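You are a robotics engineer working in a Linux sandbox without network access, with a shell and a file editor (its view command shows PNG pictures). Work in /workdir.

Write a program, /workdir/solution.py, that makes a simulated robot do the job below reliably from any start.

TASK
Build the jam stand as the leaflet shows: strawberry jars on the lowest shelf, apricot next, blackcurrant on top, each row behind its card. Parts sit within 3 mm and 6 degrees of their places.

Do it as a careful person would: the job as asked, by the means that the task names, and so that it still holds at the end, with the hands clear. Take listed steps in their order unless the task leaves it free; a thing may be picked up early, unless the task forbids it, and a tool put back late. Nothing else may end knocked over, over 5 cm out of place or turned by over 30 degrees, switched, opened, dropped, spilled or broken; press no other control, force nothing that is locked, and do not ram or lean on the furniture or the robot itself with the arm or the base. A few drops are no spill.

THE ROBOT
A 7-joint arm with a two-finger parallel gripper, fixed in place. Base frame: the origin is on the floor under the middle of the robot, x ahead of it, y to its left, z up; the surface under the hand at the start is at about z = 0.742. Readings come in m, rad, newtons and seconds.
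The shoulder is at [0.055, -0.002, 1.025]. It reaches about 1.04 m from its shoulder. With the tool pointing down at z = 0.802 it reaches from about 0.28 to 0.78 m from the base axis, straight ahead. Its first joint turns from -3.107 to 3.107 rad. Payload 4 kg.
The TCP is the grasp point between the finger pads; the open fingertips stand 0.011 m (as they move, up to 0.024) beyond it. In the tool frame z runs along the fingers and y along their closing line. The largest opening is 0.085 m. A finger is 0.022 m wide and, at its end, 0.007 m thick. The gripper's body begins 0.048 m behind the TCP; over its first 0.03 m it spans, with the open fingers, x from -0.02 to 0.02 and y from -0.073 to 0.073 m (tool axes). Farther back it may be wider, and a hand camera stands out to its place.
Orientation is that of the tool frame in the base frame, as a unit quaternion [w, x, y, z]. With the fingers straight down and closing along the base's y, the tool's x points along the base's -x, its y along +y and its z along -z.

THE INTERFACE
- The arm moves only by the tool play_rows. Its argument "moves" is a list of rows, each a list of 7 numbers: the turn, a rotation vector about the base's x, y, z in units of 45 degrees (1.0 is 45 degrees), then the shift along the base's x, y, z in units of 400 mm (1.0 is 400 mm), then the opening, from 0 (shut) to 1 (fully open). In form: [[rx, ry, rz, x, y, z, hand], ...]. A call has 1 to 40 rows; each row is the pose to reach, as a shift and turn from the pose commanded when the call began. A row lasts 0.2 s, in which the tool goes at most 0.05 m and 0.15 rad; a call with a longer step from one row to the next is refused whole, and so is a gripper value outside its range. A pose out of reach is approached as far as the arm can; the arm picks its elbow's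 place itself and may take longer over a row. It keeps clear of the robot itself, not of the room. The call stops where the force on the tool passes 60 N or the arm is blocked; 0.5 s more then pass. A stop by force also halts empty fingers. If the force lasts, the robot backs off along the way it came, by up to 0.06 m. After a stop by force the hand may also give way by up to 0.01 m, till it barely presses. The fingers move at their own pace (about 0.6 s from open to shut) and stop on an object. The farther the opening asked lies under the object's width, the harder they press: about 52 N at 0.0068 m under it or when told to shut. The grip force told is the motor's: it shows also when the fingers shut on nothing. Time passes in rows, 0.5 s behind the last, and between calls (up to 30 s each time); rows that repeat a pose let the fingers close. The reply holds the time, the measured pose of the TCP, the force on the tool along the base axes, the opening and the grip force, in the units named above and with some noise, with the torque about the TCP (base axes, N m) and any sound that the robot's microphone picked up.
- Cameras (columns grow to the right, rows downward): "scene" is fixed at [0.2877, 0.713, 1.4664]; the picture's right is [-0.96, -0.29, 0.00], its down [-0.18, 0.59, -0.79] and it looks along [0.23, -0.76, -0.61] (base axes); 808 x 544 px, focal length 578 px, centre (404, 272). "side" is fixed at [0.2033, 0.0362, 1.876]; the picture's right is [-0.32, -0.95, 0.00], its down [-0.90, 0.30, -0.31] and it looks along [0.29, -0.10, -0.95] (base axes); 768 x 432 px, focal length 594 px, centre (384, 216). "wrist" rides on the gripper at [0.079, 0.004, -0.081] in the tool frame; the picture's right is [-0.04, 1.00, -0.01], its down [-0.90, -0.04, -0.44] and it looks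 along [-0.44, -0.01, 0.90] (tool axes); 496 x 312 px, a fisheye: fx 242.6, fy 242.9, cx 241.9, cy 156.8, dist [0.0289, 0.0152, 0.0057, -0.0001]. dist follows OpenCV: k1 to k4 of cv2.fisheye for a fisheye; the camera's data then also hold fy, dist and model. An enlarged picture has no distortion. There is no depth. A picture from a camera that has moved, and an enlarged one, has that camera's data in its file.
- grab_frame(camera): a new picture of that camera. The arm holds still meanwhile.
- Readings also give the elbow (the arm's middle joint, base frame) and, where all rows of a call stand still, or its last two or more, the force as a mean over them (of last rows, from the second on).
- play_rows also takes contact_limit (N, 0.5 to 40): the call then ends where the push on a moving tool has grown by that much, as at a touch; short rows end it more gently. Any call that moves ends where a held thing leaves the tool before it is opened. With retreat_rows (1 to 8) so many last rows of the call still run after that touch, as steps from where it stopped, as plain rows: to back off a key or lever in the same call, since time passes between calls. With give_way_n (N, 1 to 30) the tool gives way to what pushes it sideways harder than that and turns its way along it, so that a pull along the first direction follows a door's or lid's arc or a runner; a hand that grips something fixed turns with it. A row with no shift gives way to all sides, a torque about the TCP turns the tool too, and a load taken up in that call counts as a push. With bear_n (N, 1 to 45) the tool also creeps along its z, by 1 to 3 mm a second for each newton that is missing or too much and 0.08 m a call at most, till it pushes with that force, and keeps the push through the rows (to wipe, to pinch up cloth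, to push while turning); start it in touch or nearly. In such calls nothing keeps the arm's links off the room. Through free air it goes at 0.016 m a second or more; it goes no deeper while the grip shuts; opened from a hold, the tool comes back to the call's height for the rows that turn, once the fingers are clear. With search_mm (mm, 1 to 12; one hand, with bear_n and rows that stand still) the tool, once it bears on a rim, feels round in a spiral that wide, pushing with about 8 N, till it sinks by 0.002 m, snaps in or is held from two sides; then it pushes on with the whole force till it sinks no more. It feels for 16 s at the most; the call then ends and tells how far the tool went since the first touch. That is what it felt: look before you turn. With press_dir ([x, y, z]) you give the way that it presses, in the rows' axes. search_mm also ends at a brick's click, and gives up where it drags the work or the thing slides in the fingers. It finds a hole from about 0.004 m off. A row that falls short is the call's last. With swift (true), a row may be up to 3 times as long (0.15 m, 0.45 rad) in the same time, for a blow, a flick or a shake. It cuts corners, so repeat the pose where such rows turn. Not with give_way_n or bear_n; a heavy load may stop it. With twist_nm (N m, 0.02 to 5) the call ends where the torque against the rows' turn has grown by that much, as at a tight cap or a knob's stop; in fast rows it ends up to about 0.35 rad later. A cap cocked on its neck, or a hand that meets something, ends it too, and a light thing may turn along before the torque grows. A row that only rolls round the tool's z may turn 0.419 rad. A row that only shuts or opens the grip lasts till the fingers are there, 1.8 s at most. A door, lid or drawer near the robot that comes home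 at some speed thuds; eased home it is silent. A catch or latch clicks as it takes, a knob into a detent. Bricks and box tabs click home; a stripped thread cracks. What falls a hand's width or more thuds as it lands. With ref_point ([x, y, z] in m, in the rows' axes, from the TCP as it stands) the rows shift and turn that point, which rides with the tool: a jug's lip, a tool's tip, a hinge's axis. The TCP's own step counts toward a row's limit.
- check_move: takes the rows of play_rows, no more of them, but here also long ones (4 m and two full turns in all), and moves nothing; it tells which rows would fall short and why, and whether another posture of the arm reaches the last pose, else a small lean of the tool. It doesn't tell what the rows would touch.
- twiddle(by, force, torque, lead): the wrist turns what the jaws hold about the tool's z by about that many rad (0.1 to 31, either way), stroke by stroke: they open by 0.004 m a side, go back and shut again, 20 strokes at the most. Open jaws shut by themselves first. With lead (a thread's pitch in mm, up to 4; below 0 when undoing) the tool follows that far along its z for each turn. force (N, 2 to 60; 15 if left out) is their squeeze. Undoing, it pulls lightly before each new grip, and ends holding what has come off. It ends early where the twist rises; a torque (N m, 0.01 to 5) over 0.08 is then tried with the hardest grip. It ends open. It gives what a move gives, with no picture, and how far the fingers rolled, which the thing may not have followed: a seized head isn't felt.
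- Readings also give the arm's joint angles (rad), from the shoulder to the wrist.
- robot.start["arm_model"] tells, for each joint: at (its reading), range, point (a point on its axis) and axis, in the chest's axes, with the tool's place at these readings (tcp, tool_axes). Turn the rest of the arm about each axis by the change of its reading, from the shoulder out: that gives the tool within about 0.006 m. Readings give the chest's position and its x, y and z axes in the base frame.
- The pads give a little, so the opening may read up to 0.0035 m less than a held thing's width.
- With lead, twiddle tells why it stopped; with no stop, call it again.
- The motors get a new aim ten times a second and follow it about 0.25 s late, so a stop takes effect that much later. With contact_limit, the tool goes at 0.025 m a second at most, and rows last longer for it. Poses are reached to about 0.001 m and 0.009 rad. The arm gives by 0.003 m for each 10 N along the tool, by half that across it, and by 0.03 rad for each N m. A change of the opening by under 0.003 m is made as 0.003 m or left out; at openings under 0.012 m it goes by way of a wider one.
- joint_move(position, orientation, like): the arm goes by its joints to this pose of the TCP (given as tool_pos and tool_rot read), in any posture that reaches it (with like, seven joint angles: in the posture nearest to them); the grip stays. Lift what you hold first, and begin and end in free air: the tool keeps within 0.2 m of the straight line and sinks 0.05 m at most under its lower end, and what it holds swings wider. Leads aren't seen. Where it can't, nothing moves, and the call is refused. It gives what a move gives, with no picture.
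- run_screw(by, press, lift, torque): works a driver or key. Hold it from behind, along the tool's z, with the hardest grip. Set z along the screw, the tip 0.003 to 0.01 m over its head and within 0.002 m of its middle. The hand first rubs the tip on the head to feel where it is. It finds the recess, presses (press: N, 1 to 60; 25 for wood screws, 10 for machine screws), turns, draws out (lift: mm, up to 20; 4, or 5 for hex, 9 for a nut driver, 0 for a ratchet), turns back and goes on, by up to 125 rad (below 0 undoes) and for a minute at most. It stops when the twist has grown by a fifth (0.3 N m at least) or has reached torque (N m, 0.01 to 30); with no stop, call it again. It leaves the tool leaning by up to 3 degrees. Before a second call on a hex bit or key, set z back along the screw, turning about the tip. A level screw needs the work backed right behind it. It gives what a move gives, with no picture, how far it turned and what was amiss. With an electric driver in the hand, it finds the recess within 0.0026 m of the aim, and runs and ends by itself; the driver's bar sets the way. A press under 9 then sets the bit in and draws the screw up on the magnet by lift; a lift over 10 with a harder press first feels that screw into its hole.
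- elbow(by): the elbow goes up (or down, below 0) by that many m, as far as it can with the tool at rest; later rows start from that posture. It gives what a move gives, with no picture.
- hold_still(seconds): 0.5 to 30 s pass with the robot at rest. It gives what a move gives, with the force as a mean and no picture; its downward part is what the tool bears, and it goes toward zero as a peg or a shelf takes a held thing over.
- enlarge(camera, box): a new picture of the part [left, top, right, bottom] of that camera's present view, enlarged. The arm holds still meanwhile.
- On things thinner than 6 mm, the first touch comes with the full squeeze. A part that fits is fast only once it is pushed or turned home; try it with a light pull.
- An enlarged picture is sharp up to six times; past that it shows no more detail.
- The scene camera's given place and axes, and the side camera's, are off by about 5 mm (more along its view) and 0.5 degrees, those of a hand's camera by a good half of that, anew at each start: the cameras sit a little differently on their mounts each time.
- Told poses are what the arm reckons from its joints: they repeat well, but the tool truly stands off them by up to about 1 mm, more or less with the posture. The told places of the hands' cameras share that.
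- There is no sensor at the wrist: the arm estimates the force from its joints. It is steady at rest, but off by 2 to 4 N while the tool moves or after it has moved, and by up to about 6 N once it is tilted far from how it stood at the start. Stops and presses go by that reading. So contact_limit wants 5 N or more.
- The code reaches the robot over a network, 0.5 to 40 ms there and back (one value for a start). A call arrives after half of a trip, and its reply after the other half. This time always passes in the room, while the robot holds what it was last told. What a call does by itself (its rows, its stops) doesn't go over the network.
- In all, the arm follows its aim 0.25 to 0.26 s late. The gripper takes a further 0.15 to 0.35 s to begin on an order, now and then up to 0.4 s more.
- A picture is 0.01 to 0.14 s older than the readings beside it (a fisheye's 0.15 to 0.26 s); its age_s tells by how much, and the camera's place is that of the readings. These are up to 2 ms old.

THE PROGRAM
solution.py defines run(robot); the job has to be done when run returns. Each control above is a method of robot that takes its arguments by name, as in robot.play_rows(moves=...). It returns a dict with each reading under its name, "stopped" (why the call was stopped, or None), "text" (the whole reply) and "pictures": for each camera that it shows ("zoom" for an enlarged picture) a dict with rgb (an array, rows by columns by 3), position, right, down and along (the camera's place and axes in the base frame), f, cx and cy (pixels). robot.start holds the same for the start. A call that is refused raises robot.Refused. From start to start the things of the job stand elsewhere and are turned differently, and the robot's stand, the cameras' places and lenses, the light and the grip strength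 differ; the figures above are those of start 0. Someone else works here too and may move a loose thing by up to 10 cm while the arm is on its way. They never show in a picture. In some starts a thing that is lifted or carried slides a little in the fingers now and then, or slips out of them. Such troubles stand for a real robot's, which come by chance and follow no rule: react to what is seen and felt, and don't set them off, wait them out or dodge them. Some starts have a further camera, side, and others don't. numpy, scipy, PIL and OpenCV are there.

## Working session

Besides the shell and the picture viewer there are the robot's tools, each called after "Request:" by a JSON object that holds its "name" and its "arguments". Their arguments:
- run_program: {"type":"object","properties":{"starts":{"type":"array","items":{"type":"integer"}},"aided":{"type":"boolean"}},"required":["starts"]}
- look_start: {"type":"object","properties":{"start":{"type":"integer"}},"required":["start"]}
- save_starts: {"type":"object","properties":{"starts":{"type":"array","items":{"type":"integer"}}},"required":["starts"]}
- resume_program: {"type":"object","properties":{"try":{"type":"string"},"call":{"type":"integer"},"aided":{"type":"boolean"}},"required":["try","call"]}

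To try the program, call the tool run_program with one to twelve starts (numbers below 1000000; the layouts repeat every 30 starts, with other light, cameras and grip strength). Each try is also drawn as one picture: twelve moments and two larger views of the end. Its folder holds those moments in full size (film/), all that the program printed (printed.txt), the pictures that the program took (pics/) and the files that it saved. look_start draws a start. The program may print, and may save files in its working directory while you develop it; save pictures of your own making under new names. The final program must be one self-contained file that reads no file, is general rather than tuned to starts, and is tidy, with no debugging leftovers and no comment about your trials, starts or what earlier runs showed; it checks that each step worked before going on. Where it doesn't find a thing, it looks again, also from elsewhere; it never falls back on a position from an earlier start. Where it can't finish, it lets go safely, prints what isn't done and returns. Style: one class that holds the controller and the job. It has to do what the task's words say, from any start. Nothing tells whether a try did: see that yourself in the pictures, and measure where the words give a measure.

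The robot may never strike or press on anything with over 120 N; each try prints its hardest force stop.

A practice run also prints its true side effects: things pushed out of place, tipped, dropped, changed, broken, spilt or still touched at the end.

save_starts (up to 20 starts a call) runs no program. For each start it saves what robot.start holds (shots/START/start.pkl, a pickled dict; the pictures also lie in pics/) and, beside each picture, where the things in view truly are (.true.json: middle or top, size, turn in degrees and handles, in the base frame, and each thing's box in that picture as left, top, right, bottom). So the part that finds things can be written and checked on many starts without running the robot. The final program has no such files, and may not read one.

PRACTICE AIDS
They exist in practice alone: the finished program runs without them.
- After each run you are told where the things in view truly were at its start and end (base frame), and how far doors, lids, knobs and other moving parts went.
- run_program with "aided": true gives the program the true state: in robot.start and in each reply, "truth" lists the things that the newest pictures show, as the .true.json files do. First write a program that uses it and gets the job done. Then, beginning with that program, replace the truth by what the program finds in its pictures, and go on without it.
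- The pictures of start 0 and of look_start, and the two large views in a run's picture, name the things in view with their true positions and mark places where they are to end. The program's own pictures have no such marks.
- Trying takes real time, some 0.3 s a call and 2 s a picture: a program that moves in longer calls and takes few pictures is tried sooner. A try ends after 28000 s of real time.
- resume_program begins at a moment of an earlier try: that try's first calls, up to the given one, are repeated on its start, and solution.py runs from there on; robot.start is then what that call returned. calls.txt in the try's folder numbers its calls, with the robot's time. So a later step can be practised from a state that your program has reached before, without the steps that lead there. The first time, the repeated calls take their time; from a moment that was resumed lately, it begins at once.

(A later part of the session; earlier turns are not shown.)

```bash
cd /workdir/dev; cat p1_geometry.py p2_vision.py
```

```text
"""Builds the jam stand: sides, shelves, jars, cards, posts and sign, in the leaflet's order.

Every part is a small model of boxes and cylinders. The models are matched to the edges in the
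hand camera's pictures, which gives the parts' places, the kit's size, the table's height and
the camera's true mount. The same models keep the hand clear of everything. Each part is
measured again in the hand, set in by feel, and looked at once more when the hand has let go.

Poses are 4 x 4 matrices in metres. Shapes are drawn in millimetres for a base 250 mm wide.
"""
import functools
import itertools
from types import SimpleNamespace

import cv2
import numpy as np
from scipy import ndimage
from scipy.spatial.transform import Rotation

MM = 0.001
X, Y, Z = np.eye(3)


# ---------------------------------------------------------------------------------- poses

def shift(x=0.0, y=0.0, z=0.0):
    pose = np.eye(4)
    pose[:3, 3] = x, y, z
    return pose


def turn(rotvec):
    pose = np.eye(4)
    pose[:3, :3] = cv2.Rodrigues(np.asarray(rotvec, float))[0]
    return pose


def motion(step):
    """The pose for three shifts followed by a rotation vector."""
    return shift(*step[:3]) @ turn(step[3:])


def inverse(pose):
    result = np.eye(4)
    result[:3, :3] = pose[:3, :3].T
    result[:3, 3] = -pose[:3, 3] @ pose[:3, :3]
    return result


def difference(start, end):
    """Shift and rotation vector from one pose to another, in their common axes."""
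    spin = Rotation.from_matrix(end[:3, :3] @ start[:3, :3].T).as_rotvec()
    return np.r_[end[:3, 3] - start[:3, 3], spin]


def nudged(pose, step):
    """The pose shifted, and turned about its own origin, in the outer axes."""
    result = turn(step[3:]) @ pose
    result[:3, 3] = pose[:3, 3] + step[:3]
    return result


def apply(pose, points):
    return points @ pose[:3, :3].T + pose[:3, 3]


def unit(vectors):
    return vectors / (np.linalg.norm(vectors, axis=-1, keepdims=True) + 1e-12)


def wrap(angle):
    return (angle + np.pi) % (2 * np.pi) - np.pi


def heading(vector):
    return np.arctan2(vector[1], vector[0])


def swing(start, end):
    """The least rotation vector that takes one direction to another."""
    axis = np.cross(start, end)
    return unit(axis) * np.arctan2(np.linalg.norm(axis), start @ end)


DOWN = turn(np.pi * Y)
HALF_TURN = turn(np.pi * Z)


# --------------------------------------------------------------------------------- shapes
# A shape has one row per block: round?, +1 solid or -1 hollow, middle, half sizes.

def box(x0, x1, y0, y1, z0, z1, fill=1):
    low, high = np.array([x0, y0, z0]) * MM, np.array([x1, y1, z1]) * MM
    return np.r_[0, fill, (low + high) / 2, abs(high - low) / 2]


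def rod(x, y, radius, z0, z1, fill=1):
    return np.r_[1, box(x - radius, x + radius, y - radius, y + radius, z0, z1, fill)[1:]]


SHAPES = {
    "base": [box(-125, 125, -110, 110, 0, 18), box(-125, 125, 86, 110, 18, 32),
             *(box(x - 8.15, x + 8.15, -98.85, 82.85, 8, 18, -1) for x in (-103, 103)),
             *(rod(x, 98, 6.5, 8, 32, -1) for x in (-70, 70))],
    "side": [*(box(-7.35, 7.35, 60 * i - 90, 60 * i - 30, 0, 30 + 28 * i) for i in range(3)),
             *(rod(0, 60 * i - 60, 4, 30 + 28 * i, 41 + 28 * i) for i in range(3))],
    "shelf": [box(-118, 118, -29.1, 29.1, 0, 14), box(-28.7, 28.7, -25.1, -19.9, 3, 14, -1),
              *(rod(x, 0, 4.7, 0, 14, -1) for x in (-103, 103)),
              *(rod(x, 5.5, 21, 4.5, 14, -1) for x in (-62, 0, 62))],
    "jar": [rod(0, 0, 19.8, 0, 39.8)],
    "card": [box(-27.9, 27.9, -1.95, 1.95, 0, 28)],
    "post": [rod(0, 0, 6, 0, 170)],
    "sign": [box(-95, 95, -10.8, 10.8, 0, 42)],
    "rack": [box(-112.4, 112.4, -34, 34, 0, 22)],
    "leaflet": [box(-210, 210, 0, 2, 0, 300)],
    "easel": [box(-210, 210, 0, 150, 0, 3)],
}
SHAPES = {kind: np.array(blocks) for kind, blocks in SHAPES.items()}


def fingertip(opening):
    """How far the fingertips stand beyond the TCP; the fingers swing on 57.5 mm links."""
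    return np.sqrt(0.0575 ** 2 - (opening / 2 - 0.0057) ** 2) - 0.0332


def hand_shape(opening):
    """Pads, finger links, body, camera and wrist in the tool frame."""
    half, tip = opening / 2 / MM, fingertip(opening) / MM
    finger = np.array([box(-11, 11, half, half + 7.5, tip - 38, tip),
                       box(-8, 8, half + 7.5, half + 14.3, tip - 38, tip - 6),
                       box(-19.5, 19.5, half + 1, half + 14, tip - 52, tip - 38),
                       box(-14, 14, half + 14, half + 33, tip - 60, tip - 43),
                       box(-19.5, 19.5, half / 2 + 4, 70, -85, tip - 56)])
    return np.array([*finger, *(finger * [1, 1, 1, -1, 1, 1, 1, 1]),
                     box(-20, 20, -43, 43, -78, -48), rod(0, 0, 48, -340, -78),
                     box(62, 112, -24, 28, -120, -68), box(-62, 62, -24, 28, -135, -85)])


def new_part(kind, pose, size):
    return SimpleNamespace(kind=kind, shape=SHAPES[kind], pose=pose, size=size * np.ones(3), flavour=None)


def to_local(part, points):
    return apply(inverse(part.pose), points) / part.size


def to_world(part, points):
    return apply(part.pose, np.asarray(points) * part.size)


def block_distances(shape, points):
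    """Signed distances of points (rows) from the blocks (columns) of a shape."""
    offset = abs(points[:, None] - shape[:, 2:5])
    rods = shape[:, 0] > 0
    offset[:, rods, 0] = np.hypot(offset[:, rods, 0], offset[:, rods, 1])
    offset[:, rods, 1] = 0
    excess = offset - shape[:, 5:]
    return np.linalg.norm(np.maximum(excess, 0), axis=2) + np.minimum(excess.max(2), 0)


def material_between(shape, points, eye):
    """How much of the shape lies on the line from each point to the eye."""
    length = np.linalg.norm(eye - points, axis=1, keepdims=True)
    start = (points[:, None] - shape[:, 2:5]) / shape[:, 5:]
    way = ((eye - points) / length)[:, None] / shape[:, 5:] + 1e-9
    ends = np.stack([(-1 - start) / way, (1 - start) / way])
    enter, leave = ends.min(0).max(2), ends.max(0).min(2)
    a, b, c = ((p * q)[..., :2].sum(2) for p, q in ((way, way), (way, start), (start, start)))
    root = np.sqrt(np.maximum(b * b - a * (c - 1), 0))
    rods = shape[:, 0] > 0
    enter = np.where(rods, np.maximum(enter, (-b - root) / a), enter)
    leave = np.where(rods, np.minimum(leave, (-b + root) / a), leave)
    return np.maximum(np.minimum(leave, length) - np.maximum(enter, 0), 0) @ shape[:, 1]


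def block_edges(shape, step):
    """Samples on all edges of all blocks: point, direction and two ways across it."""
    samples = []
    for is_rod, _, *rest in shape:
        middle, half = np.reshape(rest, (2, 3))
        if is_rod:
            count = max(10, int(2 * np.pi * half[0] / step))
            for angle, end in itertools.product(np.arange(count) * 2 * np.pi / count, (-Z, Z)):
                out = np.cos(angle) * X + np.sin(angle) * Y
                samples.append([middle + half * (out + end), np.cross(Z, out), out, Z])
        else:
            for a, b, c in ((X, Y, Z), (Y, Z, X), (Z, X, Y)):
                count = int(2 * half @ a / step) + 1
                for t, u, v in itertools.product((2 * np.arange(count) + 1) / count - 1, (-b, b), (-c, c)):
                    samples.append([middle + half * (t * a + u + v), a, b, c])
    return np.array(samples)


@functools.cache
def wireframe(kind):
    """Points and directions on a shape's true edges, and on its rods' axes with their radii."""
    shape = SHAPES[kind]
    step = np.clip(shape[:, 5:].max() / 20, 2 * MM, 8 * MM)
    points, directions, first, second = block_edges(shape, step).swapaxes(0, 1)
    filled = sum((block_distances(shape, points + a * first + b * second) < 0) @ shape[:, 1] > 0
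                 for a, b in itertools.product((-0.6 * MM, 0.6 * MM), repeat=2))
    rows = np.c_[points, directions, np.zeros(len(points))][filled % 2 == 1].tolist()
    for _, _, x, y, z, radius, _, half in shape[(shape[:, :2] > 0).all(1)]:
        rows += [[x, y, height, *Z, hand * radius] for hand in (-1, 1)
                 for height in np.arange(z - half + step / 2, z + half, step)]
    return np.hsplit(np.array(rows), [3, 6])


def outline(part, eye):
    """Points and directions of a part's edges, with its rods' flanks as the eye sees them."""
    points, directions, radii = wireframe(part.kind)
    towards = (to_local(part, eye) - points) * [1, 1, 0]
    near = np.minimum(abs(radii) / (np.linalg.norm(towards, axis=1, keepdims=True) + 1e-9), 1)
    towards = unit(towards)
    flank = abs(radii) * near * towards + radii * np.sqrt(1 - near ** 2) * np.cross(Z, towards)
    return to_world(part, points + flank), directions @ part.pose[:3, :3].T


def skin(part):
    return to_world(part, wireframe(part.kind)[0])


@functools.cache
def bounds(kind):
    return np.percentile(wireframe(kind)[0], (0, 100), axis=0)


def middle(part):
    return to_world(part, bounds(part.kind).mean(0))


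def extent(part):
    """The radius of a ball round the part."""
    return np.linalg.norm(part.size * np.ptp(bounds(part.kind), axis=0)) / 2


def unhidden(points, eye, parts):
    """Which points the eye sees past the parts."""
    clear = np.ones(len(points), bool)
    rays = unit(points - eye)
    for part in parts:
        offset = middle(part) - eye
        near = clear & (offset @ offset - (rays @ offset) ** 2 < extent(part) ** 2)
        if near.any():
            depth = material_between(part.shape, to_local(part, points[near]), to_local(part, eye))
            clear[near] = depth < 0.6 * MM
    return clear


def distance(part, points):
    """The least distance of the points from the part, with its hollows taken as filled."""
    solid = part.shape[part.shape[:, 1] > 0]
    return part.size[1] * block_distances(solid, to_local(part, points)).min(initial=np.inf)


def overlap(parts, others):
    return any(min(distance(a, 0.85 * skin(b) + 0.15 * middle(b)) for a, b in (pair, pair[::-1])) < -MM
               for pair in itertools.product(parts, others))


# --------------------------------------------------------------------------------- vision

SECTORS = 8


def new_view(picture):
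    """A pinhole picture with, for each edge direction, every pixel's distance to such an edge."""
    axes = np.column_stack([picture[name] for name in ("right", "down", "along")])
    pose = motion(np.r_[picture["position"], Rotation.from_matrix(axes).as_rotvec()])
    rgb = np.ascontiguousarray(picture["rgb"], np.uint8)
    smooth = cv2.GaussianBlur(rgb, (0, 0), 0.9)
    slopes = np.array([cv2.Sobel(smooth, cv2.CV_32F, *order) for order in ((1, 0), (0, 1))])
    channel = np.hypot(*slopes).argmax(2)
    dx, dy = np.take_along_axis(slopes, channel[None, ..., None], 3)[..., 0]
    edges = cv2.Canny(dx.astype(np.int16), dy.astype(np.int16), 14, 30, L2gradient=True) > 0
    angle = np.arctan2(dy, dx)
    gaps = []
    for sector in np.arange(SECTORS) * np.pi / SECTORS:
        alike = abs(np.cos(angle - sector)) > np.cos(np.pi / SECTORS)
        gaps.append(cv2.distanceTransform(np.uint8(~(edges & alike)), cv2.DIST_L2, 3))
    return SimpleNamespace(rgb=rgb, gaps=np.minimum(gaps, 999).astype(np.float16), pose=pose,
                           told=pose, focal=picture["f"],
                           centre=np.array([picture["cx"], picture["cy"]]) - 0.5,
                           free=np.pad(np.ones(np.array(rgb.shape[:2]) - 8, np.uint8), 4))


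def project(view, points):
    rays = apply(inverse(view.pose), points)
    return view.centre + view.focal * rays[..., :2] / np.maximum(rays[..., 2:], 1e-4)


def pixel_index(view, points):
    """Rows and columns of points; what is outside the picture falls on its unused border."""
    pixels = np.clip(project(view, points) + 0.5, 0, np.array(view.free.shape[::-1]) - 1).astype(int)
    return pixels[..., 1], pixels[..., 0]


def mask_hand(view, tool, opening):
    for block in hand_shape(opening)[:-3]:
        corners = block[2:5] + (block[5:] + MM) * list(itertools.product((-1, 1), repeat=3))
        pixels = np.clip(project(view, apply(tool, corners)), -2e4, 2e4).astype(np.int32)
        cv2.fillConvexPoly(view.free, cv2.convexHull(pixels), 0)


def seen_edges(view, parts, scene):
    """Points and directions of those edges of the parts that the view should show."""
    eye = view.pose[:3, 3]
    points, directions = np.concatenate([outline(part, eye) for part in parts], axis=1)
    shown = view.free[pixel_index(view, points)] > 0
    shown &= abs((unit(points - eye) * directions).sum(1)) < 0.96
    shown[shown] = unhidden(points[shown], eye, [*parts, *without(scene, parts)])
    return points[shown], directions[shown]


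def without(scene, parts):
    return [part for part in scene if all(part is not other for other in parts)]


def edge_normals(view, points, directions):
    """Edges' normals in the picture, and the pixels they move along these for each metre."""
    rays = points - view.pose[:3, 3]
    planes = np.cross(rays, directions)
    normals = planes @ view.pose[:3, :2]
    length = np.linalg.norm(normals, axis=-1, keepdims=True) + 1e-12
    return normals / length, planes * view.focal / (length * (rays @ view.pose[:3, 2:3]))


def edge_match(view, points, directions, tolerance):
    """1 where the picture has such an edge, falling to 0 at the tolerance."""
    normals, gains = edge_normals(view, points, directions)
    sectors = np.rint(np.arctan2(normals[..., 1], normals[..., 0]) * SECTORS / np.pi).astype(int)
    gaps = view.gaps[(sectors % SECTORS, *pixel_index(view, points))]
    return np.maximum(1 - (gaps / (1 + tolerance * np.linalg.norm(gains, axis=-1))) ** 2, 0)


def agreement(parts, views, scene):
    """The share of the parts' expected edges that the views do show."""
    matches = np.concatenate([edge_match(view, *seen_edges(view, parts, scene), MM) for view in views])
    return matches.sum() / (len(matches) + 5)


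def level_edges(views, grid, height):
    """For each level direction, how well the views agree on an edge at each cell of a grid."""
    points = np.insert(grid, 2, height, axis=2)
    total, count = np.zeros((SECTORS, *grid.shape[:2]), np.float32), 0.5
    for view in views:
        shown = view.free[pixel_index(view, points)] > 0
        count = count + shown
        for sector in range(SECTORS):
            direction = turn(sector * np.pi / SECTORS * Z)[:3, 0]
            total[sector, shown] += edge_match(view, points[shown], direction, 5 * MM)
    return np.float32((total - 0.5 * np.roll(total, SECTORS // 2, axis=0)) / count)


def scan(parts, grid, edges_at, count):
    """The best scores and level moves that take parts drawn at the origin to cells of the grid."""
    cell, eye = grid[1, 0, 0] - grid[0, 0, 0], 5 * Z
    points, directions = np.concatenate([outline(part, eye) for part in parts], axis=1)
    chosen = np.flatnonzero((abs(directions[:, 2]) < 0.2) & unhidden(points, eye, parts))
    chosen = np.random.default_rng(0).permutation(chosen)[:90]
    points, directions = points[chosen], directions[chosen]
    rim = int(np.linalg.norm(points[:, :2], axis=1).max() / cell) + 2
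    levels = 2 * np.rint(points[:, 2] / (2 * MM))
    maps = {level: np.pad(edges_at(level * MM), ((0, 0), (rim, rim), (rim, rim))) for level in set(levels)}
    rows, columns = grid.shape[:2]
    best, best_yaw = np.zeros((2, rows, columns), np.float32)
    for yaw in np.linspace(0, 2 * np.pi, 4 * rim, endpoint=False):
        cells = np.rint(apply(turn(yaw * Z), points)[:, :2] / cell).astype(int) + rim
        sectors = np.rint((heading(directions.T) + yaw) * SECTORS / np.pi).astype(int) % SECTORS
        score = np.zeros_like(best)
        for (i, j), sector, level in zip(cells, sectors, levels):
            score += maps[level][sector, i:i + rows, j:j + columns]
        best_yaw[score > best] = yaw
        best = np.maximum(best, score)
    peaks = np.argwhere((best == ndimage.maximum_filter(best, max(7, rim // 3))) & (best > 0))
    peaks = sorted(map(tuple, peaks), key=lambda peak: -best[peak])[:count]
    return [(best[peak] / len(points), shift(*grid[peak]) @ turn(best_yaw[peak] * Z)) for peak in peaks]


def move_parts(parts, move):
    for part in parts:
        part.pose = move @ part.pose


def align(parts, views, scene, frame, reach, spin):
    """Slides and turns the parts together in the frame's xy plane to where their edges fit best."""
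    for _ in range(2):
        steps = itertools.product(np.linspace(-reach, reach, 9), np.linspace(-reach, reach, 9),
                                  np.unique(np.linspace(-spin, spin, 7)))
        moves = np.array([frame @ motion([x, y, 0, 0, 0, yaw]) @ inverse(frame) for x, y, yaw in steps])
        score = -np.linalg.norm(moves @ frame - frame, axis=(1, 2))
        for view in views:
            points, directions = seen_edges(view, parts, scene)
            stride = len(points) // 120 + 1
            moved = points[::stride] @ moves[:, :3, :3].swapaxes(1, 2) + moves[:, None, :3, 3]
            score += stride * edge_match(view, moved, directions[::stride], reach / 3.5).sum(1)
        move_parts(parts, moves[score.argmax()])
        frame, reach, spin = moves[score.argmax()] @ frame, reach / 3, spin / 2.5


def edge_offsets(view, points, normals, reach):
    """Pixels from each point to the edge beside it, and a weight for each."""
    along = np.arange(-reach - 3, reach + 3.1, 0.5)
    lines = project(view, points)[:, None] + along[:, None] * normals[:, None]
    beside = normals[:, None, ::-1] * [1, -1]
    light = cv2.LUT(view.rgb, np.linspace(0, 1, 256, dtype=np.float32) ** 2.2)
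    profiles = np.mean([cv2.remap(light, np.float32(lines + k * beside), None, cv2.INTER_CUBIC)
                        for k in (-2, -1, 0, 1, 2)], axis=0)
    slope = np.linalg.norm(ndimage.gaussian_filter1d(profiles, 1.4, axis=1, order=1), axis=2)
    slope *= 230 / (profiles.mean((1, 2))[:, None] + 0.01) ** 0.55
    before, here, after = slope[:, :-2], slope[:, 1:-1], slope[:, 2:]
    peaks = (here > before) & (here >= after) & (here > 3.5) & (abs(along[1:-1]) <= reach)
    score = peaks * np.sqrt(here) * np.exp(-1.4 * (along[1:-1] / reach) ** 2)
    best = np.arange(len(points)), score.argmax(1)
    bend = np.minimum((before - 2 * here + after)[best], -1e-6)
    offsets = along[1:-1][best[1]] + peaks[best] * 0.25 * (before - after)[best] / bend
    return offsets, peaks[best] * np.minimum(here[best] / 12, 1) / (1 + (4 * offsets / reach) ** 2) ** 2


def edge_equations(view, parts, scene, reach):
    """Weighted rows of gains @ (shift of the point) = offset, with their points."""
    points, directions = seen_edges(view, parts, scene)
    if not len(points):
        return points, points, np.zeros(0)
    normals, gains = edge_normals(view, points, directions)
    offsets, weights = edge_offsets(view, points, normals, reach)
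    weights = np.sqrt(weights) / np.hypot(0.7, 0.4 * MM * np.linalg.norm(gains, axis=1))
    return points, gains * weights[:, None], offsets * weights


def motion_gains(frame, points, gains):
    """The gains of points as gains of a small motion of the frame that carries them."""
    return np.c_[gains @ frame[:3, :3], np.cross(points - frame[:3, 3], gains) @ frame[:3, :3]]


def refine(parts, views, scene, frame, doubt):
    """Fits the parts together to the edges; doubt is the likely motion along the frame's axes."""
    stiffness, total = np.diag(1 / (np.square(doubt) + 1e-14)), np.zeros(6)
    for reach in (6, 5, 4, 3, 3):
        matrix, vector = stiffness.copy(), -stiffness @ total
        for view in views:
            points, gains, offsets = edge_equations(view, parts, scene, reach)
            rows = motion_gains(frame, points, gains)
            matrix += rows.T @ rows
            vector += rows.T @ offsets
        step = np.linalg.solve(matrix, vector)
        move_parts(parts, frame @ motion(step) @ inverse(frame))
        frame, total = frame @ motion(step), total + step


def fit_length(part, views, scene):
    """Stretches the part along its x to the length that the views show."""
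    guesses = [new_part(part.kind, part.pose, part.size * [stretch, 1, 1])
               for stretch in np.linspace(0.91, 1.09, 13)]
    for guess in guesses:
        align([guess], views, without(scene, [part]), level_frame(guess), 10 * MM, 0)
    best = max(guesses, key=lambda guess: agreement([guess], views, without(scene, [part])))
    part.pose, part.size = best.pose, best.size
    for reach in (4, 3, 3, 2, 2):
        points, gains, offsets = map(np.concatenate, zip(*(edge_equations(view, [part], scene, reach)
                                                           for view in views)))
        rows = motion_gains(part.pose, points, gains)[:, [0, 1, 5, 0]]
        rows[:, 3] *= apply(inverse(part.pose), points)[:, 0]
        x, y, yaw, stretch = np.linalg.solve(rows.T @ rows + 1e3 * np.eye(4), rows.T @ offsets)
        part.pose, part.size = part.pose @ motion([x, y, 0, 0, 0, yaw]), part.size * [1 + stretch, 1, 1]


def hue(part, views, scene):
    """The hue of a part's top in radians: purple is below red at 0, orange above it."""
    points = wireframe(part.kind)[0]
    points = to_world(part, points[points[:, 2] > 0.99 * points[:, 2].max()] * [0.7, 0.4, 1])
    colours = []
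    for view in views:
        shown = (view.free[pixel_index(view, points)] > 0) & unhidden(points, view.pose[:3, 3], scene)
        colours.append(view.rgb[pixel_index(view, points[shown])])
    return np.median(np.angle(np.concatenate(colours) @ np.exp(2j * np.pi / 3 * np.arange(3))))


def level_frame(part):
    return shift(*middle(part))


def calibrate(groups, views):
    """Fits groups of parts, their common size and height, and the views. Gives the mount's error."""
    scene, count = sum(groups, []), len(views)
    shared, own = np.repeat([[4 * MM, 0.006], [0.4 * MM, 0.0006]], 3, axis=1) ** 2
    spread = np.kron(np.ones((count, count)), np.diag(shared)) + np.kron(np.eye(count), np.diag(own))
    stiffness = 1e3 * np.eye(6 * count + 3 * len(groups) + 2)
    stiffness[:6 * count, :6 * count] = np.linalg.inv(spread)
    for reach in (5, 5, 4, 4, 3, 3, 2, 2):
        errors = np.array([difference(np.eye(4), inverse(view.told) @ view.pose) for view in views])
        matrix, vector = stiffness.copy(), -stiffness[:, :6 * count] @ errors.ravel()
        for (i, view), (k, group) in itertools.product(enumerate(views), enumerate(groups)):
            points, gains, offsets = edge_equations(view, group, scene, reach)
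            rows = np.c_[-motion_gains(view.pose, points, gains),
                         motion_gains(level_frame(group[0]), points, gains)[:, [0, 1, 5]],
                         gains[:, 2], (gains * (points - group[0].pose[:3, 3])).sum(1)]
            columns = np.r_[6 * i + np.arange(6), 6 * count + 3 * k + np.arange(3), -2, -1]
            matrix[np.ix_(columns, columns)] += rows.T @ rows
            vector[columns] += rows.T @ offsets
        *steps, rise, growth = np.linalg.solve(matrix, vector)
        for view, step in zip(views, np.reshape(steps[:6 * count], (-1, 6))):
            view.pose = view.pose @ motion(step)
        for group, (x, y, yaw) in zip(groups, np.reshape(steps[6 * count:], (-1, 3))):
            frame, foot = level_frame(group[0]), group[0].pose[:3, 3]
            for part in group:
                part.pose = shift(*growth * (part.pose[:3, 3] - foot)) @ part.pose
                part.size = part.size * (1 + growth)
            move_parts(group, frame @ motion([x, y, rise, 0, 0, yaw]) @ inverse(frame))
    say('  scatter', errors.std(0) * 1000)  # DEV
    return motion(errors.mean(0))
```

```bash
cd /workdir/dev; cat p3_motion.py p4_see.py
```

```text
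# -------------------------------------------------------------------------------- the kit

FLAVOURS = ("strawberry", "apricot", "blackcurrant")
IN_RACK = [("post", (-95, 0, 5)), ("post", (-45, 0, 5)),
           ("card", (44, 22, 11)), ("card", (12, -22, 11)), ("card", (76, -22, 11))]
LEVEL = np.array([5 * MM, 5 * MM, 0, 0, 0, 0.05])
SPINS = [turn(angle * Z) for angle in np.radians(np.arange(0, 360, 15))]
SYMMETRIES = {"side": SPINS[:1], "shelf": SPINS[:1], "jar": SPINS, "card": SPINS[::12],
              "post": SPINS, "sign": SPINS[::12]}
WIDTHS = {"side": 14.7 * MM, "shelf": 58.2 * MM, "jar": 39.8 * MM, "card": 3.9 * MM,
          "post": 12 * MM, "sign": 21.6 * MM}
# Where the pads may take a part: along its length, height, and how much worse that is.
GRIP_POINTS = {"side": [(19, 48, 0), (38, 58, 0.6), (42, 72, 1.2), (0, 48, 1), (58, 74, 2.5)],
               "shelf": [(x, z, abs(x) / 20 + (z - 15) / 3) for x in range(-60, 61, 15) for z in (15, 19)],
               "jar": [(0, 31, 0), (0, 37, 0.7)],
               "card": [(x, z, abs(abs(x) - 27) / 4 + (z - 26) / 6)
                        for x in (-31, -29, -27, -25, 25, 27, 29, 31) for z in (26, 29)],
               "post": [(0, 132, 0), (0, 150, 0.5)],
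               "sign": [(x, 30, abs(x) / 20) for x in (0, -25, 25)]}
PAD = 12 * MM


def width(part):
    return WIDTHS[part.kind] * part.size[1]


def grips(part):
    """Ways to hold a part: the cost, the grip point, and the tool's pose in the part's frame."""
    across = turn(np.pi / 2 * Z) if part.kind == "side" else np.eye(4)
    back = shift(z=PAD - fingertip(width(part)))
    flips = SPINS[::12] if len(SYMMETRIES[part.kind]) == 1 else SPINS[:1]
    for (x, z, cost), pitch, flip in itertools.product(GRIP_POINTS[part.kind], range(-50, 51, 10), flips):
        pads = across @ shift(*part.size * [x * MM, 0, z * MM - PAD] + PAD * Z)
        yield (cost + abs(pitch) / 25, pads[:3, 3],
               pads @ flip @ turn(np.radians(pitch) * Y) @ DOWN @ back)


def posed(part, pose):
    return SimpleNamespace(**{**vars(part), "pose": pose})


def clearance(tool, opening, scene, load=None):
    """How near the hand and its load come to the parts, up to 40 mm."""
    hand = SimpleNamespace(shape=hand_shape(opening), pose=tool, size=np.ones(3))
    bodies = [(hand, apply(tool, hand_skin(round(opening, 3))))] + ([(load, skin(load))] if load else [])
    least = 40 * MM
    for (body, points), part in itertools.product(bodies, scene):
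        centre, radius = middle(part), extent(part)
        if distance(body, centre[None]) < radius + least:
            near = points[np.linalg.norm(points - centre, axis=1) < radius + least]
            least = min(least, distance(part, near), distance(body, skin(part)))
    return least


@functools.cache
def hand_skin(opening):
    shape = hand_shape(opening)
    return np.r_[block_edges(shape[[0, 1, 5, 6]], 8 * MM), block_edges(shape, 25 * MM)][:, 0]


class Trouble(Exception):
    """A step did not work."""


class JamStand:
    """The controller and the job."""

    FULL_OPENING = 0.085

    def __init__(self, robot):
        self.robot = robot
        self.read(robot.start)
        self.aim = self.tool.copy()
        self.grip = self.FULL_OPENING
        arm = robot.start["arm_model"]
        points = np.array([*arm["point"], arm["tcp"]]) + robot.start["chest position"]
        self.shoulder = np.r_[points[0, :2], points[1, 2]]
        self.links = np.linalg.norm(np.diff(points[1::2], axis=0), axis=1)
        self.table, self.size = 0.742, 1.0
        self.mount, self.brackets = np.eye(4), []
        self.scene, self.seats = [], []
        self.load = self.held = None

    # ------------------------------------------------------------------------- the arm

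    def read(self, reply):
        w, x, y, z = reply["tool_rot"]
        self.tool = motion(np.r_[reply["tool_pos"], Rotation.from_quat([x, y, z, w]).as_rotvec()])
        self.opening = reply["grip_width"]
        self.joints = np.array(reply["joint angles"])
        self.force = np.array(reply["contact_force"])
        self.stopped = reply["stopped"]

    def play(self, poses, **options):
        """Runs through the poses, one row each. True if nothing stopped the arm."""
        for first in range(0, len(poses), 40):
            batch = poses[first:first + 40]
            steps = [difference(self.aim, pose) for pose in batch]
            rows = [np.r_[s[3:] / (np.pi / 4), s[:3] / 0.4, self.grip / self.FULL_OPENING].tolist()
                    for s in steps]
            self.read(self.robot.play_rows(moves=rows, **options))
            error = difference(batch[-1], self.tool)
            near = np.linalg.norm(error[:3]) < 4 * MM and np.linalg.norm(error[3:]) < 0.025
            self.aim = batch[-1] if near and not self.stopped else self.tool.copy()
            if self.stopped or not near:
                say('  stop', self.stopped, error * 1000)  # DEV
                return False
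        return True

    def slide(self, pose, pace=25 * MM, **options):
        """Goes straight to the pose, by about pace each row."""
        step = difference(self.aim, pose)
        count = int(max(np.linalg.norm(step[:3]) / pace, np.linalg.norm(step[3:]) / 0.1)) + 1
        return self.play([nudged(self.aim, step * (k + 1) / count) for k in range(count)], **options)

        self.grip = float(np.clip(opening, 0, self.FULL_OPENING))
        self.play([self.aim])

    def settle(self):
        self.read(self.robot.hold_still(seconds=0.5))

    def trim(self, pose):
        """Goes to the pose and takes out what error the arm's 1 mm and half-degree steps can."""
        self.slide(pose)
        for _ in range(2):
            self.settle()
            steps = np.repeat([MM, np.radians(0.5)], 3)
            error = difference(np.eye(4), inverse(self.tool) @ pose) / steps
            say('  trim', error)  # DEV
            if abs(error).max() < 0.7:
                break
            self.slide(self.aim @ motion(np.rint(error) * (abs(error) > 0.6) * steps))

    def posture(self, pose):
        """The arm at this pose with its elbow up: stretch, wrist bend and roll."""
        upper, fore, hand = self.links
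        wrist = pose[:3, 3] - hand * pose[:3, 2] - self.shoulder
        stretch = np.linalg.norm(wrist)
        dip = np.arccos(np.clip((fore ** 2 + stretch ** 2 - upper ** 2) / (2 * fore * stretch), -1, 1))
        forearm = turn(unit(np.cross(Z, wrist)) * dip)[:3, :3] @ unit(wrist)
        bend = swing(forearm, pose[:3, 2])
        return SimpleNamespace(stretch=stretch, radius=np.hypot(*wrist[:2]), bend=np.linalg.norm(bend),
                               roll=np.arctan2(bend @ pose[:3, 0], -bend @ pose[:3, 1]))

    def strain(self, pose):
        """0 for an easy pose, 1 at the end of the arm's reach."""
        arm = self.posture(pose)
        return max(0, (arm.stretch - 0.69) / 0.04, (0.27 - arm.stretch) / 0.025, (0.2 - arm.radius) / 0.04,
                   (arm.bend - 1.75) / 0.2, (0.45 - arm.bend) / 0.25, (abs(arm.roll) - 2.45) / 0.35)

    def polar(self, pose):
        """A pose as bearing, radius, height, two leans and roll about the robot's column."""
        offset = pose[:3, 3] - self.shoulder
        facing = turn(-heading(offset) * Z) @ pose
        lean = swing(-Z, facing[:3, 2])
        roll = heading((turn(-lean) @ facing)[:3, 0])
        joint = self.posture(pose).roll
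        return np.r_[heading(offset), np.hypot(*offset[:2]), pose[2, 3], lean[:2],
                     joint + wrap(roll - joint)]

    def from_polar(self, bearing, radius, height, lean_x=0.0, lean_y=0.0, roll=0.0):
        return (shift(*self.shoulder[:2], height) @ turn(bearing * Z) @ shift(radius)
                @ turn([lean_x, lean_y, 0]) @ turn((roll + np.pi) * Z) @ DOWN)

    def arc(self, stations):
        """Rows through polar stations, eased in and out."""
        dense = np.vstack([np.linspace(a, b, 12) for a, b in itertools.pairwise(stations)])
        poses = [self.from_polar(*station) for station in dense]
        steps = np.array([difference(a, b) for a, b in itertools.pairwise(poses)])
        cost = np.maximum(np.linalg.norm(steps[:, :3], axis=1) / 0.044,
                          np.linalg.norm(steps[:, 3:], axis=1) / 0.135)
        along = np.r_[0, np.cumsum(cost + 1e-9)]
        speed = np.r_[0.5, np.ones(int(along[-1])), 0.5, 0.15]
        marks = np.cumsum(speed) / speed.sum() * along[-1]
        return [self.from_polar(*(np.interp(mark, along, column) for column in dense.T))
                for mark in marks]

    def raised(self, station, height):
        """The station at least that high, drawn in as far as the arm's reach asks."""
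        station = np.r_[station[:2], max(station[2], height), station[3:]]
        while self.posture(self.from_polar(*station)).stretch > 0.731 and station[1] > 0.3:
            station[1] -= 3 * MM
        return station

    def room(self, pose):
        load = self.load and posed(self.load, pose @ self.held)
        return clearance(pose, max(self.grip, self.opening), without(self.scene, [self.load]), load)

    def route(self, pose):
        """The lowest way to the pose that keeps the hand and its load well clear of everything."""
        start, end = self.polar(self.aim), self.polar(pose)
        wanted = min(30 * MM, self.room(self.aim) - MM, self.room(pose) - MM)
        options = []
        for height in min(start[2], end[2]) + np.arange(0, 0.34, 0.02):
            rows = self.arc([start, self.raised(start, height), self.raised(end, height), end])
            spare = np.inf
            for row in rows:
                away = min(np.linalg.norm(difference(row, stop) * [1, 1, 0, 0.1, 0.1, 0.1])
                           for stop in (self.aim, pose))
                spare = min(spare, self.room(row) - min(30 * MM, wanted + away / 2))
                if spare < -25 * MM:
                    break
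            if spare >= 0:
                return rows
            options.append((spare + height / 100, rows))
        return max(options, key=lambda option: option[0])[1]

    def travel(self, pose):
        for attempt in range(3):
            if attempt or abs(self.joints[2]) > 0.8:
                self.read(self.robot.elbow(by=0.4))
            if self.play(self.route(pose)):
                return
            self.check_load()
        raise Trouble("the arm could not get through")

    def check_load(self):
        if self.load and self.opening < max(width(self.load) - 5 * MM, 0.6 * MM):
            raise Trouble(f"the {self.load.kind} is not in the hand")

    # ------------------------------------------------------------------------- looking

    def look(self):
        """A picture from the hand at rest; the camera's told place also steadies the tool's pose."""
        self.settle()
        view = new_view(self.robot.enlarge(camera="wrist", box=[92, 0, 404, 312])["pictures"]["zoom"])
        self.brackets.append(difference(np.eye(4), inverse(self.tool) @ view.told))
        self.tool = view.told @ inverse(motion(np.mean(self.brackets, axis=0)))
        view.pose = view.told @ self.mount
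        mask_hand(view, self.tool, self.opening)
        return view

    def tour(self):
        """Pictures of the whole table: outward from an inner ring, then back along an outer one."""
        camera = self.robot.start["pictures"]["scene"]
        eye, along = np.array(camera["position"]), np.array(camera["along"])
        bearing = heading(eye + along * (self.table - eye[2]) / along[2] - self.shoulder)
        here = self.polar(self.aim)
        way, roll = np.copysign(1, bearing - here[0]), np.copysign(2.6, here[5])
        inner = [(bearing + way * angle, 0.38, 1.08, 0, lean, roll)
                 for angle, lean in ((-0.75, 0), (-0.25, 0.3), (0.25, 0.3), (0.75, 0))]
        outer = [(bearing + way * angle, 0.62, 1.08, 0, -0.4, -way * angle / 2)
                 for angle in (0.7, 0.23, -0.23, -0.7)]
        views = []
        for station in inner + outer:
            self.travel(self.from_polar(*station))
            views.append(self.look())
        return views

    def chart(self, views, low=(-0.1, -0.8), high=(0.98, 1.0)):
        """A grid over part of the table, with the views' level edges at any height."""
        grid = np.stack(np.meshgrid(*map(np.arange, low, high, (4 * MM, 4 * MM)), indexing="ij"), axis=2)
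        return SimpleNamespace(views=views, grid=grid,
                               edges_at=functools.cache(functools.partial(level_edges, views, grid)))

    def patterns(self, kind):
        """Ways for a part to stand on the table at the origin; the rack comes with its contents."""
        top = shift(z=self.table)
        if kind == "leaflet":
            return [[new_part("easel", top, size), new_part(kind, top @ shift(z=6 * MM) @ turn(-np.pi / 6 * X), size)]
                    for size in (0.92, 0.96, 1.0, 1.04, 1.08)]
        return [[new_part(kind, top, self.size)]
                + [new_part(name, top @ shift(*np.array(at) * MM * self.size), self.size)
                   for name, at in IN_RACK if kind == "rack"]]

    def find(self, patterns, chart, scene, count=1):
        """Copies of the patterns at the free places where they fit best."""
        guesses = [(score, move, pattern) for pattern in patterns
                   for score, move in scan(pattern, chart.grid, chart.edges_at, 80)]
        found = []
        for _, move, pattern in sorted(guesses, key=lambda guess: -guess[0]):
            easel = pattern[0].kind == "easel"
            if easel and move[:3, 1] @ (move[:3, 3] - self.shoulder) < 0:
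                move = move @ HALF_TURN
            group = [posed(part, move @ part.pose) for part in pattern]
            if overlap(group, scene):
                continue
            for reach in (50 * MM, 7 * MM) if easel else (7 * MM,):
                align(group, chart.views, scene, level_frame(group[0]), reach, 0.06)
            refine(group, chart.views, scene, level_frame(group[0]), LEVEL)
            found.append((agreement(group, chart.views, scene), group))
            if len(found) == count + 2 + 2 * len(patterns):
                break
        chosen = []
        for score, group in sorted(found, key=lambda entry: -entry[0]):
            if len(chosen) < count and score > 0.5 and not overlap(group, sum(chosen, [])):
                chosen.append(group)
        say('find', pattern[0].kind, len(chosen), np.sort([f[0] for f in found])[::-1])  # DEV
        return chosen

    def adjust(self, groups, views):
        self.mount = calibrate(groups, views)
        self.table, self.size = groups[0][0].pose[2, 3], groups[0][0].size[0]
        say('adjust', len(views), self.table, self.size, difference(np.eye(4), self.mount) * 1000)  # DEV

    def find_base(self, views):
        """Finds the base, and with it the kit's size, the table's height and the camera's mount."""
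        chart, guesses = self.chart(views), []
        for size in (0.91, 0.96, 1.01, 1.06, 1.11):
            base = new_part("base", shift(z=self.table), size)
            guesses += [(score, posed(base, move @ base.pose))
                        for score, move in scan([base], chart.grid, chart.edges_at, 1)]
        base, good = max(guesses, key=lambda guess: guess[0])[1], []
        for view in views:
            ray = middle(base) - view.pose[:3, 3]
            guesses = [posed(base, shift(*ray * farther) @ base.pose) for farther in np.arange(-4, 5) / 50]
            for guess in guesses:
                align([guess], [view], [], level_frame(guess), 16 * MM, 0.05)
            best = max(guesses, key=lambda guess: agreement([guess], [view], []))
            refine([best], [view], [], level_frame(best), [5 * MM] * 3 + [0.01] * 3)
            say('  base view', agreement([best], [view], []), len(seen_edges(view, [best], [])[0]), difference(base.pose, best.pose) * 1000)  # DEV
            if agreement([best], [view], []) > 0.6 and len(seen_edges(view, [best], [])[0]) > 150:
                view.pose = base.pose @ inverse(best.pose) @ view.pose
                good.append(view)
        if len(good) < 2:
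            raise Trouble("the base was not found")
        self.adjust([[base]], good)
        for view in without(views, good):
            view.pose = view.told @ self.mount
        return base

    def parts(self, kind):
        return [part for part in self.scene if part.kind == kind]

    def register(self, view):
        """Corrects a fixed camera's place by the known parts."""
        copies = [posed(part, part.pose) for part in self.scene]
        align(copies, [view], [], level_frame(copies[0]), 36 * MM, 0.03)
        for _ in range(2):
            refine(copies, [view], [], view.pose, [8 * MM] * 3 + [0.01] * 3)
        view.pose = self.scene_camera = self.scene[0].pose @ inverse(copies[0].pose) @ view.pose
        say('scene camera', agreement(self.scene, [view], []), difference(view.told, view.pose) * 1000)  # DEV
        return view

    def survey(self, views):
        """Finds every part of the kit, and the rack and the leaflet."""
        groups = [[self.find_base(views)]]
        chart = self.chart(views)
        for kind, count in (("shelf", 3), ("side", 2), ("rack", 1), ("sign", 1), ("jar", 9)):
            found = self.find(self.patterns(kind), chart, sum(groups, []), count)
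            if len(found) < count:
                raise Trouble(f"a {kind} was not found")
            groups += found
        self.adjust(groups, views)
        self.scene = sum(groups, [])
        fit_length(self.parts("sign")[0], views, self.scene)
        say('sign', self.parts("sign")[0].size / self.size, agreement(self.parts("sign"), views, self.scene))  # DEV
        overview = self.register(new_view(self.robot.start["pictures"]["scene"]))
        self.scene += sum(self.find(self.patterns("leaflet"), self.chart([*views, overview]), self.scene), [])
        for kind in ("jar", "card"):
            parts = sorted(self.parts(kind), key=lambda part: hue(part, views, self.scene))
            say(kind, 'hues', np.array([hue(part, views, self.scene) for part in parts]))  # DEV
            for rank, part in enumerate(parts):
                part.flavour = FLAVOURS[3 * rank // len(parts) - 1]

    def locate(self, parts, view, reach=6 * MM):
        """Fits parts that stand together to the view. False if they are not about there."""
        before = [part.pose for part in parts]
        frame = level_frame(parts[0])
        align(parts, [view], self.scene, frame, reach, min(0.1, reach / extent(parts[0])))
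        refine(parts, [view], self.scene, frame, LEVEL)
        score = agreement(parts, [view], self.scene)
        say('  locate', parts[0].kind, len(parts), round(score, 2), difference(before[0], parts[0].pose)[[0, 1, 5]] * 1000)  # DEV
        if score < 0.45:
            for part, pose in zip(parts, before):
                part.pose = pose
        return score >= 0.45

    def gauge(self, view):
        """Where the view shows the load in the hand; it can only move between the pads."""
        self.load.pose = self.tool @ self.held
        pads = self.tool @ shift(z=PAD) @ turn(np.pi / 2 * X)
        align([self.load], [view], self.scene, pads, 6 * MM, 0.08)
        refine([self.load], [view], self.scene, pads, [3 * MM, 3 * MM, 0.5 * MM, 0.01, 0.01, 0.05])
        score = agreement([self.load], [view], self.scene)
        seen = inverse(self.tool) @ self.load.pose
        say('  gauge', round(score, 2), difference(self.held, seen) * 1000)  # DEV
        return seen
```

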